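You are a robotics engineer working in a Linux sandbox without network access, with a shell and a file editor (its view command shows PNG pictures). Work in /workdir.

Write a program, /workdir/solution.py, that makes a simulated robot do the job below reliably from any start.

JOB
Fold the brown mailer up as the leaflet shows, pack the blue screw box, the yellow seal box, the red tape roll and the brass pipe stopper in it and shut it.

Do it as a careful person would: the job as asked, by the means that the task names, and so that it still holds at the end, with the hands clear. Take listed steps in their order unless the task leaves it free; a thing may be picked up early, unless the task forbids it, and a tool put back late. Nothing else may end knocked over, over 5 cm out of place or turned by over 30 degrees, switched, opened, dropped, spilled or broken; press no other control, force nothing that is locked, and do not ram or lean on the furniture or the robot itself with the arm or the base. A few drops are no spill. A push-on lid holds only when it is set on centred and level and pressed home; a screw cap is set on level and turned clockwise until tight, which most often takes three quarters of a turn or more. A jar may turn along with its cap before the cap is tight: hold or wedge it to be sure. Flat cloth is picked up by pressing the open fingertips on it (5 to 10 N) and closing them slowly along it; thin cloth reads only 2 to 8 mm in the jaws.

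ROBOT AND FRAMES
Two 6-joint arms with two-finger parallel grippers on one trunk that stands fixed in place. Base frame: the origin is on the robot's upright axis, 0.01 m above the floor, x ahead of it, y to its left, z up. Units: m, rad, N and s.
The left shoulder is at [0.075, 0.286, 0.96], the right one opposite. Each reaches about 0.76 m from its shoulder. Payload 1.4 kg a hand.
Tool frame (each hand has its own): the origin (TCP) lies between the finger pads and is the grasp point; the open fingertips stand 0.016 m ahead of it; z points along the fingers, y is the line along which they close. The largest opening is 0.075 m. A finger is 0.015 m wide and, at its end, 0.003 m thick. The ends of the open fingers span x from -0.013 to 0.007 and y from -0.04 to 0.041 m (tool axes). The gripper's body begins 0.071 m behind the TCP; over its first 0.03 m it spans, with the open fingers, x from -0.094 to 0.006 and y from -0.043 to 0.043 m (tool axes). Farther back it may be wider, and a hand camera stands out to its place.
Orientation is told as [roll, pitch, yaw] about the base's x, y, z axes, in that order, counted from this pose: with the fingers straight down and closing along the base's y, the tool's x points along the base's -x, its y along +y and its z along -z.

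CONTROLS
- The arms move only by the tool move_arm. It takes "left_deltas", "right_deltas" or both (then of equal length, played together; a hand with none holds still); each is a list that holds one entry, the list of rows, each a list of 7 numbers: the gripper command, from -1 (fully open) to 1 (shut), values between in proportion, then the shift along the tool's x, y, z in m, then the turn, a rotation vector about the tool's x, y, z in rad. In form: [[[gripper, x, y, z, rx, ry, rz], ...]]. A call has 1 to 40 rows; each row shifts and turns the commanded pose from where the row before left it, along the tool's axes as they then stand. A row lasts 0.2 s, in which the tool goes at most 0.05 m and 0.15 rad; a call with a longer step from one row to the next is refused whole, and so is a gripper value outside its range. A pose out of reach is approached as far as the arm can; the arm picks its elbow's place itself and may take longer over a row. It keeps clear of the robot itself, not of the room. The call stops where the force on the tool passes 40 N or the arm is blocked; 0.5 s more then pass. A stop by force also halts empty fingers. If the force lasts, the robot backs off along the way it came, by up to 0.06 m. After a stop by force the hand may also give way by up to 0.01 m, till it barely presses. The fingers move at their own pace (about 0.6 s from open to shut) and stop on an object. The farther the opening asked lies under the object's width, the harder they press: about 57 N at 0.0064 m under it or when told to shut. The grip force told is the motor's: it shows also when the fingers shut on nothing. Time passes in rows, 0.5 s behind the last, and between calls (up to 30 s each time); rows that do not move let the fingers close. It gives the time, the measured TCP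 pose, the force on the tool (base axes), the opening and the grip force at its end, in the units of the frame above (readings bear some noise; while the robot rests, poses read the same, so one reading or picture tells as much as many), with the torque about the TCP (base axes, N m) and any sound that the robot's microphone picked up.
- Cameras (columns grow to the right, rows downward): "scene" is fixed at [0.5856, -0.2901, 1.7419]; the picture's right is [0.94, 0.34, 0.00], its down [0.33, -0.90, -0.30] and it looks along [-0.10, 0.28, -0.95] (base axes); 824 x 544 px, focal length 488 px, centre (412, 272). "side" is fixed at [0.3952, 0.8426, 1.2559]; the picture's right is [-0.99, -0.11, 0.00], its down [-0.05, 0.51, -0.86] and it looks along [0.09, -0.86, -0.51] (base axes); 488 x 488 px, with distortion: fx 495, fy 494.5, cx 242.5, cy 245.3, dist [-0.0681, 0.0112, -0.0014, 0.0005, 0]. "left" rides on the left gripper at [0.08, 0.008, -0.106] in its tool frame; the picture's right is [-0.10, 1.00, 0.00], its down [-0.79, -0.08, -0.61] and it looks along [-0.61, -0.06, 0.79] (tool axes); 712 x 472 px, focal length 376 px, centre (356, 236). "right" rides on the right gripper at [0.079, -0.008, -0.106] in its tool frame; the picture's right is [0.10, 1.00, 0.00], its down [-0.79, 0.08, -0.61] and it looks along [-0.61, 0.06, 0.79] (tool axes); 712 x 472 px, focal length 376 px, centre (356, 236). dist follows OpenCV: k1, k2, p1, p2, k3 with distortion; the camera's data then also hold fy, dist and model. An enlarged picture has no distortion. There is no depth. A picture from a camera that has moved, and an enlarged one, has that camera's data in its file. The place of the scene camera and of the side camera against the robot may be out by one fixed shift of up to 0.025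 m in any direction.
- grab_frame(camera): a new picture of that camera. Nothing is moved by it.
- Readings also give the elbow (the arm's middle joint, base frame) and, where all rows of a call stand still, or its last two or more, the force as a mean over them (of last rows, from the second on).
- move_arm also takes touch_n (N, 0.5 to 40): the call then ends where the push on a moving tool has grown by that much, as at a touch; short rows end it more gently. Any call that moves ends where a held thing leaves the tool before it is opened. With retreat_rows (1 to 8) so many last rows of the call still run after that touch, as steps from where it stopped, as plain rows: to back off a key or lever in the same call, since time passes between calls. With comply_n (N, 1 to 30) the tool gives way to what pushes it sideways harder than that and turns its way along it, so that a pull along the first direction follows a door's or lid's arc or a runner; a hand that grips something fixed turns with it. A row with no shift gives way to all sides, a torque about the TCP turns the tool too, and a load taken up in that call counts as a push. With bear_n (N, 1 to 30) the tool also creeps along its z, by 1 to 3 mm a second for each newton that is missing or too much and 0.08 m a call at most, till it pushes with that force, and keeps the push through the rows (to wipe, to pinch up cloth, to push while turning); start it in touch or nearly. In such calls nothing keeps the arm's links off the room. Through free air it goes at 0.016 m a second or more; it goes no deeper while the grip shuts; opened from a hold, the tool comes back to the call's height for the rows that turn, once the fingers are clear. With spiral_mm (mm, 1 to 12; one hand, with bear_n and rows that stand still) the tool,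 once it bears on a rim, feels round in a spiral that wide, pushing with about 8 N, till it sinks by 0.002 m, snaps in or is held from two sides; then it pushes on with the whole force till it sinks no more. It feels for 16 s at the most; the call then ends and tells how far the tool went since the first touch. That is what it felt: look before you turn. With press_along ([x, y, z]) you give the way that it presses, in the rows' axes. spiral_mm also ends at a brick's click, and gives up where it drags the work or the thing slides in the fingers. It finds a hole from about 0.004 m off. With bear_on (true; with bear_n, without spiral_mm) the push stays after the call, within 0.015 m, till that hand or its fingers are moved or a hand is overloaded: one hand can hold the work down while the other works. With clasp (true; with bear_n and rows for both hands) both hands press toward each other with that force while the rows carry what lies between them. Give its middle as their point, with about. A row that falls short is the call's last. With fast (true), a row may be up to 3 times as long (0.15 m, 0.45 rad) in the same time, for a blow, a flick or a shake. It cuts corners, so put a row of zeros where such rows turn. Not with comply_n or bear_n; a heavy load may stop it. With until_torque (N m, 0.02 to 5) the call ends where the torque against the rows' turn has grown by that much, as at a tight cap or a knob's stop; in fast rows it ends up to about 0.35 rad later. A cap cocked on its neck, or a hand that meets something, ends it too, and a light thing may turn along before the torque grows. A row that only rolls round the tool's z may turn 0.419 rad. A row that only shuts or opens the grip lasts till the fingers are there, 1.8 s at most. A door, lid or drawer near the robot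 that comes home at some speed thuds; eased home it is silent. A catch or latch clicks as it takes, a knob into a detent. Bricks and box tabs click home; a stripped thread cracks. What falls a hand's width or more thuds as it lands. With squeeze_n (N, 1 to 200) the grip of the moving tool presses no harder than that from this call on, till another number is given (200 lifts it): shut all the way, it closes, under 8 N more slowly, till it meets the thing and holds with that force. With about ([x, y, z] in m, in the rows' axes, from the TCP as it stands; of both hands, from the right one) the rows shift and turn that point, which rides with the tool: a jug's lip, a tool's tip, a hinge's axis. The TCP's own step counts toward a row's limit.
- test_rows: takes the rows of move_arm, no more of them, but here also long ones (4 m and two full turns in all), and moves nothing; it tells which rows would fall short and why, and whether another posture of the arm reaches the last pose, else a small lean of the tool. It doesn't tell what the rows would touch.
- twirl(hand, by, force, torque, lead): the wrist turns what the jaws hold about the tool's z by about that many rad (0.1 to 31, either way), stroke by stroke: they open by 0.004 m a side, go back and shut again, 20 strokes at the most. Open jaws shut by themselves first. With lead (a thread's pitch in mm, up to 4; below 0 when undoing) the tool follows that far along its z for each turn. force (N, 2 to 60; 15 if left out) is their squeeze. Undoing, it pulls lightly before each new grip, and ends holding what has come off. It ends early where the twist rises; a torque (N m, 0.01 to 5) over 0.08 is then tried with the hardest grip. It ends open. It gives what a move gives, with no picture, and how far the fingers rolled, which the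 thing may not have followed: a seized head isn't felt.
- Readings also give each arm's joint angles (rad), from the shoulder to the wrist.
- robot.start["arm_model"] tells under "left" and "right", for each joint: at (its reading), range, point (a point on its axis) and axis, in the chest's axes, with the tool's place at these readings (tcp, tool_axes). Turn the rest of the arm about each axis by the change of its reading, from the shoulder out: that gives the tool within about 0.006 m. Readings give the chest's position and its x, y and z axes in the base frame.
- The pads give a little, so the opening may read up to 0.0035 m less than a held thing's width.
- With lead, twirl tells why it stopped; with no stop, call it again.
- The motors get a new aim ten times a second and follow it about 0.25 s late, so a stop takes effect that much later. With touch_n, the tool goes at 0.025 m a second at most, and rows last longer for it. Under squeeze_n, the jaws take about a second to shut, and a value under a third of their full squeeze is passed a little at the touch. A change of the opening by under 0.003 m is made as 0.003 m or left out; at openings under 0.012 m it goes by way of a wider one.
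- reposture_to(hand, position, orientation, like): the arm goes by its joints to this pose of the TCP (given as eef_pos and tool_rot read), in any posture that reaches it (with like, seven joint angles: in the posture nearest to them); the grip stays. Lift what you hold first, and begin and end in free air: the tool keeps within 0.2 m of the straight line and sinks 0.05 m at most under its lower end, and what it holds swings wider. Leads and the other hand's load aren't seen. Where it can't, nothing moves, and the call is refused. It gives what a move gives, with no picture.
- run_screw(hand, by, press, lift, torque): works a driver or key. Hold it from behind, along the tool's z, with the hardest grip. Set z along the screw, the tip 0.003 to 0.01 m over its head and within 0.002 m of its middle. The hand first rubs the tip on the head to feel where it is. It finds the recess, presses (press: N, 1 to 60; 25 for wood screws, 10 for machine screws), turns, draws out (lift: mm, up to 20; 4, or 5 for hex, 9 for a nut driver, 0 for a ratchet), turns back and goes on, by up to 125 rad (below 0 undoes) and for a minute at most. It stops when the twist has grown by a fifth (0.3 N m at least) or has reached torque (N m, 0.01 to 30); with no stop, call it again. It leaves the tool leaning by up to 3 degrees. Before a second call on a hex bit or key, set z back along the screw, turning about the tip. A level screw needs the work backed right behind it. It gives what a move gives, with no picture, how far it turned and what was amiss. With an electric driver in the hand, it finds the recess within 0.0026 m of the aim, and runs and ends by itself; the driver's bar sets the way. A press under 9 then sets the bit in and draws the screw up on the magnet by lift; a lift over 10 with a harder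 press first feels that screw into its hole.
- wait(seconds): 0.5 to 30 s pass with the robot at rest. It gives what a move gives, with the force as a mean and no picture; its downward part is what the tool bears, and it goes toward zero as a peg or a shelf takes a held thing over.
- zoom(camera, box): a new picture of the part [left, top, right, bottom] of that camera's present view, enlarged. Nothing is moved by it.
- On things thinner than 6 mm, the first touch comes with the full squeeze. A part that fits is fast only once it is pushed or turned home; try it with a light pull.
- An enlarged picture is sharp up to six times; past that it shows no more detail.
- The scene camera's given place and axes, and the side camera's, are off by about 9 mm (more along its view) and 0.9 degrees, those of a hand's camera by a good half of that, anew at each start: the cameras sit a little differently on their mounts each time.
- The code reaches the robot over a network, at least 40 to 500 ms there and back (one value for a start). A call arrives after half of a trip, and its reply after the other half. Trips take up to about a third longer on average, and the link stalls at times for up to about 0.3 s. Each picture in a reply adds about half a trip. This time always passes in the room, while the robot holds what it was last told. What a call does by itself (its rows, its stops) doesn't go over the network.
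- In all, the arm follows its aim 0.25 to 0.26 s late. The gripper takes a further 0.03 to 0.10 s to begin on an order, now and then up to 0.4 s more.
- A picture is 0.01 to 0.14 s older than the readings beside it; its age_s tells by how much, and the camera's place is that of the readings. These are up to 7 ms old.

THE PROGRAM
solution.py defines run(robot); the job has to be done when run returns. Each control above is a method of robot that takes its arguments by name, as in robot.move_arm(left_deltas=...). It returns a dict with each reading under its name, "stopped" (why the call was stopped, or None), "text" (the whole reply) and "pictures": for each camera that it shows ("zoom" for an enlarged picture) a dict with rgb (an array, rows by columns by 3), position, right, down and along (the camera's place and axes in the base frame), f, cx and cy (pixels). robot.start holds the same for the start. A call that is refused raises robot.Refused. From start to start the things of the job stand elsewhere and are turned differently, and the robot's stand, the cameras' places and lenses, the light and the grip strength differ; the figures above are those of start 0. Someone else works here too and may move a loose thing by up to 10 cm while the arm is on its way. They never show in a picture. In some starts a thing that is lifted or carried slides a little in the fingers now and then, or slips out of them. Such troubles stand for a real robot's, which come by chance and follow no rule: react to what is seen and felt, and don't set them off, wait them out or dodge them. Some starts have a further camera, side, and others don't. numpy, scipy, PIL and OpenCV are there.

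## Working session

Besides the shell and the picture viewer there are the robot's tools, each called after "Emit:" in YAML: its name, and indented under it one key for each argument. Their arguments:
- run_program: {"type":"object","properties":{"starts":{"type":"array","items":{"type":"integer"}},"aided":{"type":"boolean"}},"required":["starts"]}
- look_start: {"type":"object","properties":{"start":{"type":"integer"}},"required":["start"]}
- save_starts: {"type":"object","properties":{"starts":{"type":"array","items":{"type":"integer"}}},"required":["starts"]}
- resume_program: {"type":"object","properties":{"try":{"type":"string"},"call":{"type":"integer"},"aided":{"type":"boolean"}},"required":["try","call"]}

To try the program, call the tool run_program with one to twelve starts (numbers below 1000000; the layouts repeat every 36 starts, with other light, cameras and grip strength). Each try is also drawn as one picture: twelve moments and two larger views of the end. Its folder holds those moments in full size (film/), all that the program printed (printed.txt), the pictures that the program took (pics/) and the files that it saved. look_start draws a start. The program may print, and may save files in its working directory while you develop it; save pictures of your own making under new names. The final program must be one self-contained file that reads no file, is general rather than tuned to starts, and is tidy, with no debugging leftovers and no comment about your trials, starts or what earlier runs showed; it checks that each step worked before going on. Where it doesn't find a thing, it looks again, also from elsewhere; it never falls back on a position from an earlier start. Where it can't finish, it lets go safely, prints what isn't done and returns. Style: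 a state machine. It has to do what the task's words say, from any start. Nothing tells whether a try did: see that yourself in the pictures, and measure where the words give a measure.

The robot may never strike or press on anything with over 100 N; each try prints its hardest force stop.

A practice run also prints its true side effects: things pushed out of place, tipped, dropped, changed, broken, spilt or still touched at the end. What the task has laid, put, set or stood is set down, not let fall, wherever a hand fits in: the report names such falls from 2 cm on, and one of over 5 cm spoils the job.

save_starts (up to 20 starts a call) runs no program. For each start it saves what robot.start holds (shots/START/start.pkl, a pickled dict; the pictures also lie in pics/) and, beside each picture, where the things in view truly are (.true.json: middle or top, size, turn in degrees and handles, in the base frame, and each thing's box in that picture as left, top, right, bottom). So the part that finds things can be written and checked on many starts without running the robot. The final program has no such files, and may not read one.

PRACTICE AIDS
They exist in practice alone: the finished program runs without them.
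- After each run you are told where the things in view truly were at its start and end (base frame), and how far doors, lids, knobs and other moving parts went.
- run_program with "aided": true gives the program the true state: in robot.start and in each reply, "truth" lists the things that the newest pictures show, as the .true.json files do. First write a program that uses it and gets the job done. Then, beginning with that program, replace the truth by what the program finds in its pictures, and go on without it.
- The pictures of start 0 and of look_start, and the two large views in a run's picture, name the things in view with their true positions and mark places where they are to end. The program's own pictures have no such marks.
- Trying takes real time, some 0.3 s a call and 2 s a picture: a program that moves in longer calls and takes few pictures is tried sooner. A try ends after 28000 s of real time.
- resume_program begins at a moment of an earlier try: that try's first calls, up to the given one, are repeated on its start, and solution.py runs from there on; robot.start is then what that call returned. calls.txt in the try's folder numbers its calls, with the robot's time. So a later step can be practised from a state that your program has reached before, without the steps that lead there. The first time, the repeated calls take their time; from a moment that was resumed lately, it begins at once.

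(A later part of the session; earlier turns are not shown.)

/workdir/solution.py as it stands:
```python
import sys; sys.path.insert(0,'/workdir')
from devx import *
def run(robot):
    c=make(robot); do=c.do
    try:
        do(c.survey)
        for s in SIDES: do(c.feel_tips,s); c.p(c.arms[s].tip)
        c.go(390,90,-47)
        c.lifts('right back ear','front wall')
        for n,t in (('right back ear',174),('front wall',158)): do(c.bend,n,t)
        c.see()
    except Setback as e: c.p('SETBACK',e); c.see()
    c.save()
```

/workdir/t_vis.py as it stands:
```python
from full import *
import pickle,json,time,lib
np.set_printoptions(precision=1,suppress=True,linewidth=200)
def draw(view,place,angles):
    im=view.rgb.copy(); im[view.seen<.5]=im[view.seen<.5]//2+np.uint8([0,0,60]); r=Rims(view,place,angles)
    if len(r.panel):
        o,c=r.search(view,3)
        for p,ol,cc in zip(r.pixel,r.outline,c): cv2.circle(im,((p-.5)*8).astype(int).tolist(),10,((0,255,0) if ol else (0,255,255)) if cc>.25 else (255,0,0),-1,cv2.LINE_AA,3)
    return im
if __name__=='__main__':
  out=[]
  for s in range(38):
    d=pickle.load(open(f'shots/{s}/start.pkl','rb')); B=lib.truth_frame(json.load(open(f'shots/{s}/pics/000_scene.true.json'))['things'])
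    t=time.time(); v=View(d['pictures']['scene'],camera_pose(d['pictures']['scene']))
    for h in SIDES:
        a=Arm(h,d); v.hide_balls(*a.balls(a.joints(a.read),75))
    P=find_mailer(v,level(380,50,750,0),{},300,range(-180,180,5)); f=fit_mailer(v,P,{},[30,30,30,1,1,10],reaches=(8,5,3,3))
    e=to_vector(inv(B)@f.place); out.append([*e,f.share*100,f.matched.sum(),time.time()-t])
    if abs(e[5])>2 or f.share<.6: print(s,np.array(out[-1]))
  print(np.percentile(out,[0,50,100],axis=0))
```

View /workdir/pics/m.png

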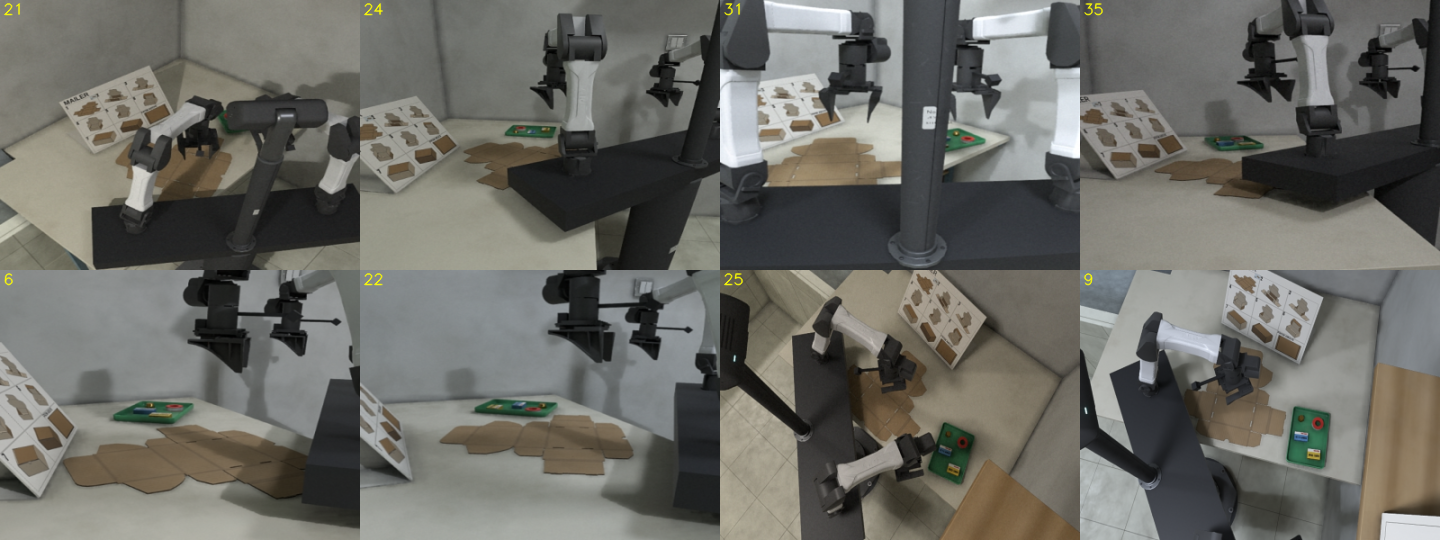

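```bash
cd /workdir && ls && wc -l src/*.py devx.py dry.py
```

```text
__pycache__
bodyfit.py
build.py
cal33.pkl
calfit.py
crop.py
dev.py
devx.py
dry.py
feas.py
flex.pkl
flexfit.py
full.py
gfit.py
gfit2.py
guard.pkl
guard0.pkl
kin.py
lg
lib.py
model.py
mont.py
ops.py
pic.py
pics
pnp.py
pnp5.pkl
prim.py
rect.py
runs
search.py
shots
solution.py
src
st.py
start0
stt.py
t_lid.py
t_vis.py
tab.py
tab2.py
tips.py
top.py
top2.py
v.py
  108 src/10_geometry.py
  142 src/20_arm.py
  136 src/30_mailer.py
  211 src/40_vision.py
  222 src/50_cell.py
  570 src/60_hands.py
  113 devx.py
   21 dry.py
 1523 total
```

```bash
cd /workdir && cat src/10_geometry.py src/20_arm.py src/30_mailer.py
```

```text
"""Folds a flat mailer blank into a box, packs four things into it and shuts it.

Lengths are in mm, forces in N; angles are in degrees except for joint angles.
"""
import re
from dataclasses import dataclass, field, replace
from itertools import product

import cv2
import numpy as np
from scipy import ndimage
from scipy.optimize import least_squares
from scipy.spatial.distance import cdist
from scipy.spatial.transform import Rotation

# ---------------------------------------------------------------- geometry

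DEG = np.pi / 180
X, Y, Z = np.eye(3)


def sin(angle):
    return np.sin(angle * DEG)


def cos(angle):
    return np.cos(angle * DEG)


def dot(a, b):
    return (a * b).sum(-1)


def cross(a, b):
    a, b = np.asarray(a), np.asarray(b)
    return a[..., [1, 2, 0]] * b[..., [2, 0, 1]] - a[..., [2, 0, 1]] * b[..., [1, 2, 0]]


def norm(v):
    return np.sqrt(np.square(v).sum(-1))


def unit(v):
    v = np.asarray(v, float)
    return v / np.maximum(norm(v), 1e-9)[..., None]


def turn(axis, radians, origin=(0, 0, 0)):
    """Frames at origin, turned about the coordinate axis of that number."""
    radians = np.asarray(radians, float)
    out = np.zeros(radians.shape + (4, 4))
    i, j = (axis + 1) % 3, (axis + 2) % 3
    out[..., axis, axis] = out[..., 3, 3] = 1
    out[..., i, i] = out[..., j, j] = np.cos(radians)
    out[..., j, i] = np.sin(radians)
    out[..., i, j] = -np.sin(radians)
    out[..., :3, 3] = origin
    return out


def shift(x=0., y=0., z=0.):
    return turn(0, 0, (x, y, z))


def level(x, y, z, yaw):
    return turn(2, yaw * DEG, (x, y, z))


def heading(frame):
    return np.arctan2(frame[1, 0], frame[0, 0]) / DEG


def axes(origin, x, z):
    """The frame with this z axis whose x axis lies nearest to the one given."""
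    y = unit(cross(z, x))
    out = shift(*origin)
    out[:3, :3] = np.c_[cross(y, unit(z)), y, unit(z)]
    return out


def from_vector(v):
    out = shift(*v[:3])
    out[:3, :3] = Rotation.from_rotvec(np.asarray(v[3:6]) * DEG).as_matrix()
    return out


def to_vector(frame):
    return np.r_[frame[:3, 3], Rotation.from_matrix(frame[:3, :3]).as_rotvec() / DEG]


inv = np.linalg.inv


def apply(frame, points):
    return np.asarray(points, float) @ frame[:3, :3].T + frame[:3, 3]


def between(a, b, part):
    return a @ from_vector(to_vector(inv(a) @ b) * part)


def box_distance(points, low, high):
    d = np.maximum(np.asarray(low) - points, points - np.asarray(high))
    return norm(np.maximum(d, 0)) + np.minimum(d.max(-1), 0)


class Setback(Exception):
    """A step did not work."""
# ---------------------------------------------------------------- arms

SIDES = ('left', 'right')
OPEN = 75
TIP = np.array([0, 0, 17.2])
PALM = np.array([7, 0, -66.])
SERVO = np.array([250, 300, 200, 12.8, 12.8, 10.2])         # N m / rad
FLEX = np.array([.04, .04, .04, .35, .45, .4]) * DEG        # behind the motors, per N m
PLAY = np.array([.1, .1, .15, .2, .2, .2]) * DEG
MASSES = [(1, 1.47, (0, 0, 130)), (2, .98, (120, 0, 55)), (3, .47, (60, 0, 50)),
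          (4, .4, (35, 0, 0)), (5, .75, (5, 0, 75))]
TRUNK = [((-200, -432, 790), (166, 432, 882)), ((-140, -40, 0), (5, 40, 2000))]
FINGER = np.array([(1, 1, 12, 3), (3, 3, -4, 4), (-17, 3, -4, 4), (0, 6, -22, 6), (-33, 6, -22, 6),
                   (-2, 8, -40, 8), (-25, 8, -40, 8), (-49, 8, -40, 8), (-5, 11, -58, 11),
                   (-45, 11, -58, 11), (-85, 11, -62, 11), (-3, 13, -76, 12), (-45, 13, -76, 12),
                   (-87, 13, -76, 12)], float)
BLADES = 16     # so many of an arm's balls, the first ones, stand for the blades of the fingers


@dataclass
class Step:
    """Where the tool shall truly be, the force that it shall exert with its point `at`, and a torque in N m."""
    pose: np.ndarray
    width: float
    force: np.ndarray = field(default_factory=lambda: np.zeros(3))
    at: np.ndarray = field(default_factory=lambda: TIP)
    angles: dict = field(default_factory=dict)      # the folds that have changed by this step
    torque: np.ndarray = field(default_factory=lambda: np.zeros(3))

    def moved(self, by):
        return replace(self, pose=by @ self.pose)

    def back(self, distance, width):
        return replace(self, pose=self.pose @ shift(z=-distance), width=width, force=np.zeros(3))

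    def folding(self, angles):
        return replace(self, angles=angles)


def rod(a, b, radius, count):
    return np.c_[np.linspace(a, b, count), np.full(count, radius)]


def carried(frames, point):
    return (frames[..., :3, :3] @ np.asarray(point, float)[..., None])[..., 0] + frames[..., :3, 3]


class Arm:
    """Kinematics, give and calibration of one arm; all of it works on stacks of poses too."""

    def __init__(self, side, start):
        self.side = side
        self.sign = 1 if side == 'left' else -1
        self.shoulder = np.array([60, 300 * self.sign, 960.])
        self.low, self.high = np.delete(start['arm_model'][side]['range'], 2, 0).T
        self.offset, self.flex, self.tip = np.zeros(6), FLEX, TIP
        self.note(start)
        self.mount = inv(self.read) @ camera_pose(start['pictures'][side])
        self.drawn_mount = self.mount.copy()
        self.order, self.opening = self.read, self.width

    def note(self, reply):
        def reading(name):
            return np.array(reply[f'{self.side}_{name}'])
        self.read = shift(*reading('eef_pos') * 1000)
        self.read[:3, :3] = Rotation.from_euler('xyz', reading('tool_rot')).as_matrix() * [-1, 1, -1]
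        self.force, self.torque = reading('ft_force'), reading('wrist_torque')
        self.width = float(reading('width')) * 1000

    def links(self, q):
        s, q = self.sign, np.moveaxis(q, -1, 0)
        out = [turn(2, -s * q[0], self.shoulder)]
        for step in (turn(1, q[1], (20, 0, 0)), turn(1, q[2] - np.pi / 2, (0, 0, 264)),
                     turn(1, q[3], (245, 0, 60)), turn(2, s * (q[4] - np.pi / 2), (74, 0, 0)),
                     turn(1, np.pi / 2) @ turn(2, -s * q[5]), shift(44, 0, 166.3)):
            out.append(out[-1] @ step)
        return out

    def tool(self, q):
        return self.links(q)[-1]

    def joints(self, pose):
        s, x, z = self.sign, pose[..., :3, 0], pose[..., :3, 2]
        wrist = pose[..., :3, 3] - 44 * x - 166.3 * z - self.shoulder
        outward = unit(wrist * [1, 1, 0])
        across = cross(Z, outward)
        lean = np.clip(dot(z, across), -1, 1)
        link = unit(z - lean[..., None] * across)
        under = cross(across, link)
        far, high = dot(wrist - 74 * link, outward) - 20, (wrist - 74 * link)[..., 2]
        upper, fore = 264, np.hypot(245, 60)
        bend = np.arccos(np.clip((far ** 2 + high ** 2 - upper ** 2 - fore ** 2) / (2 * upper * fore), -1, 1))
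        second = np.arctan2(far, high) - np.arctan2(fore * np.sin(bend), upper + fore * np.cos(bend))
        third = bend + np.arctan2(60, 245)
        return np.stack([-s * np.arctan2(outward[..., 1], outward[..., 0]), second, third,
                         np.arctan2(-link[..., 2], dot(link, outward)) - second - third + np.pi / 2,
                         np.pi / 2 + s * np.arcsin(lean),
                         -s * np.arctan2(dot(cross(under, x), z), dot(under, x))], -1)

    def leeway(self, q):
        """How far, in rad, the joints are from their stops and the elbow from being stretched."""
        return np.minimum(np.minimum(q - self.low, self.high - q).min(-1), q[..., 2] - .5)

    def torques(self, links, point, force, torque=(0, 0, 0)):
        s = self.sign
        lines = [(2, -s), (1, 1), (1, 1), (1, 1), (2, s), (2, -s)]
        return np.stack([k * dot(link[..., :3, i], cross(point - link[..., :3, 3], force) / 1000 + torque)
                         for link, (i, k) in zip(links, lines)], -1)

    def sag(self, q, load=0.):
        """What the joints truly stand at beyond their readings."""
        links = self.links(q)
        for k, mass, centre in MASSES:
            load = load + self.torques(links, carried(links[k], centre), -9.81 * mass * Z) * (np.arange(6) <= k)
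        return self.offset + self.flex * load + PLAY * np.tanh(load / .2)

    def pose(self, loaded=True):
        """The tool's true pose by the last readings."""
        q = self.joints(self.read)
        load = self.torques(self.links(q), self.read[:3, 3], self.force, self.torque)
        return self.tool(q + self.sag(q, load * loaded))

    def aim(self, steps):
        """For each step the true joint angles, and those that have to be ordered for it."""
        poses = np.array([step.pose for step in steps])
        q = self.joints(poses)
        load = self.torques(self.links(q), carried(poses, [step.at for step in steps]),
                            -np.array([step.force for step in steps]), -np.array([step.torque for step in steps]))
        return q, q - self.sag(q, load) - load / SERVO

    def balls(self, q, width):
        """Centres and radii of balls that cover the arm, from the fingertips up."""
        half = np.r_[FINGER + [0, width / 2, 0, 0],
                     [(x, y, -76, 12) for x in (-3, -30, -60, -87) for y in (10, 32)]]
        hand = np.r_[np.stack([half, half * [1, -1, 1, 1]], 1).reshape(-1, 4),
                     rod((-44, 0, -105), (-44, 0, -170), 30, 4), rod((0, 0, -125), (60, 0, -125), 8, 4),
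                     [(89, 0, -118, 24)]]
        parts = [(6, hand), (3, rod((74, 0, 45), (74, 0, 85), 32, 3)), (3, rod((0, 0, 0), (40, 0, 50), 38, 3)),
                 (2, rod((10, 0, 60), (215, 0, 60), 35, 7)), (1, rod((0, 0, 90), (0, 0, 264), 42, 5))]
        links = self.links(q)
        return (np.concatenate([carried(links[k][..., None, :, :], part[:, :3]) for k, part in parts], -2),
                np.concatenate([part[:, 3] for _, part in parts]))
# ---------------------------------------------------------------- the mailer
# Its frame lies in the middle of the base: x toward the right wall, y toward the lid, z up.

CARD = 2.8
SIGN = {'left': -1, 'right': 1}


@dataclass
class Panel:
    parent: str
    pivot: tuple        # a point on the crease
    outward: tuple      # from the crease across the panel, as the blank lies flat
    outline: list       # counterclockwise


def mirrored(outline):
    return [(-x, y) for x, y in reversed(outline)]


def cut_panels():
    def whole(half):
        return half + mirrored(half)
    panels = {
        'base': Panel('', (0, 0), (0, 1), whole([(93.2, -56.5), (93.2, 56.5)])),
        'front wall': Panel('base', (0, -56.5), (0, -1),
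                            whole([(4, -110.8), (8, -113.5), (11, -120.7), (90, -120.7), (90, -56.5)])),
        'back wall': Panel('base', (0, 56.5), (0, 1), whole([(90, 56.5), (90, 121.5)])),
        'lid': Panel('back wall', (0, 121.5), (0, 1), whole([(82, 121.5), (82, 231.3)])),
        'tuck': Panel('lid', (0, 231.3), (0, 1),
                      whole([(77.3, 231.3), (77.3, 269), (75.7, 277), (71.4, 283.4), (65, 287.8), (57, 289.3)]))}
    ear = [(90, 59.5), (138, 59.5), (142, 63.5), (142, 102.7), (117.8, 116.8), (90, 118.7)]
    right = {
        'front ear': ('front wall', (90, -80), [(x, -y) for x, y in reversed(ear)]),
        'back ear': ('back wall', (90, 80), ear),
        'outer wall': ('base', (93.2, 0),
                       [(93.2, -56.5), (97, -57.7), (158.2, -57.7), (158.2, 57.7), (97, 57.7), (93.2, 56.5)]),
        'wall top': ('{} outer wall', (158.2, 0), [(158.2, -53.7), (165.2, -53.5), (165.2, 53.5), (158.2, 53.7)]),
        'inner wall': ('{} wall top', (165.2, 0), [(165.2, -53.5), (227, -50.7), (227, 50.7), (165.2, 53.5)]),
        'wing': ('lid', (82, 187), [(82, 123.7), (91, 125), (100, 128.5), (109.5, 135), (119, 144),
                                    (128.5, 156), (137.7, 170.5), (137.7, 204.5), (82, 224)])}
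    for (side, k), (name, (parent, (x, y), outline)) in product(SIGN.items(), right.items()):
        panels[f'{side} {name}'] = Panel(parent.format(side), (k * x, y), (k, 0),
                                         outline if k > 0 else mirrored(outline))
    return panels


PANELS = cut_panels()
NAMES = list(PANELS)
SLOTS = [[(x, y), (x, y + 23.6), (x + 4.7, y + 23.6), (x + 4.7, y)] for x in (-88.7, 84) for y in (-41.3, 17.7)]


def draw_plan():
    """The number of the panel at each half millimetre of the flat blank, or -1."""
    plan = np.full((1200, 1200), -1, np.int16)
    for number, outline in [*enumerate(panel.outline for panel in PANELS.values()), *product([-1], SLOTS)]:
        cv2.fillPoly(plan, [np.round(np.array(outline) * 2 + 600).astype(np.int32)], number)
    return plan


PLAN = draw_plan()


def panel_at(points):
    column, row = np.moveaxis(np.clip(np.round(points[..., :2] * 2 + 600), 0, 1199).astype(int), -1, 0)
    return PLAN[row, column]


def sample_edges():
    """Points along the rims of all panels: panel number, place, outward direction, cut or crease."""
    rows = []
    for number, outline in [*enumerate(panel.outline for panel in PANELS.values()), *product([0], SLOTS)]:
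        corners = np.c_[outline, np.zeros(len(outline))]
        for a, b in zip(corners, np.roll(corners, -1, 0)):
            along = unit(b - a)
            if norm(b - a) > 8:
                rows += [(number, *a + along * s, *cross(along, Z)) for s in np.arange(2, norm(b - a) - 1.5, 3)]
    rows = np.array(rows)
    rows = rows[(abs(rows[:, 1]) < 226) | (abs(abs(rows[:, 2]) - 29.5) > 13)]       # leave the tabs out
    return rows[:, 0].astype(int), rows[:, 1:4], rows[:, 4:], panel_at(rows[:, 1:4] + rows[:, 4:]) < 0


EDGE_PANEL, EDGE_POINT, EDGE_OUT, EDGE_CUT = sample_edges()


def panel_frames(angles):
    """What takes each panel from its place in the flat blank to where these fold angles put it."""
    frames = {'': np.eye(4)}
    for name, panel in PANELS.items():
        x, y = panel.outward
        fold = turn(abs(x), (y - x) * angles.get(name, 0) * DEG, (*panel.pivot, 0))
        frames[name] = frames[panel.parent] @ fold @ shift(-panel.pivot[0], -panel.pivot[1])
    return np.array([frames[name] for name in NAMES])


def first_hit(frames, eye, points):
    """Where the rays from the eye through the points first meet card: 1 is at the point."""
    nearest = np.full(len(points), np.inf)
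    for number, back in enumerate(inv(frames)):
        start, way = apply(back, eye), (points - eye) @ back[:3, :3].T
        part = -start[2] / np.where(abs(way[:, 2]) < 1e-9, 1e-9, way[:, 2])
        hit = (part > 0) & (panel_at(start + part[:, None] * way) == number)
        nearest = np.minimum(nearest, np.where(hit, part, np.inf))
    return nearest


BOUNDS = np.array([[[[*pick(panel.outline, 0), k * CARD / 2]] for panel in PANELS.values()]
                   for pick, k in ((np.min, -1), (np.max, 1))])


def card_distance(frames, points):
    local = (points.reshape(-1, 3) - frames[:, None, :3, 3]) @ frames[:, :3, :3]
    return box_distance(local, *BOUNDS).min(0).reshape(points.shape[:-1])


def span(name):
    """How far a panel reaches from its crease."""
    panel = PANELS[name]
    return dot(np.subtract(panel.outline, panel.pivot), panel.outward).max()


def crease(name, angles=None, along=0):
    """The frame of a panel's crease: x outward in its parent's plane, y along it, z to the inside."""
    panel = PANELS[name]
    parent = panel_frames(angles or {})[NAMES.index(panel.parent)]
    return parent @ axes((*panel.pivot, 0), (*panel.outward, 0), Z) @ shift(y=along)


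def rest_after(angle):
    """The angle to which a crease springs back from this one."""
    return max(0, .6 * (angle - 15))


def moment(name, angle):
    """The N mm that it takes to bend a crease on to this angle."""
    length = np.ptp(dot(np.array(PANELS[name].outline), PANELS[name].outward[::-1]))
    return 2.8 * length * (angle - rest_after(angle)) * DEG
```

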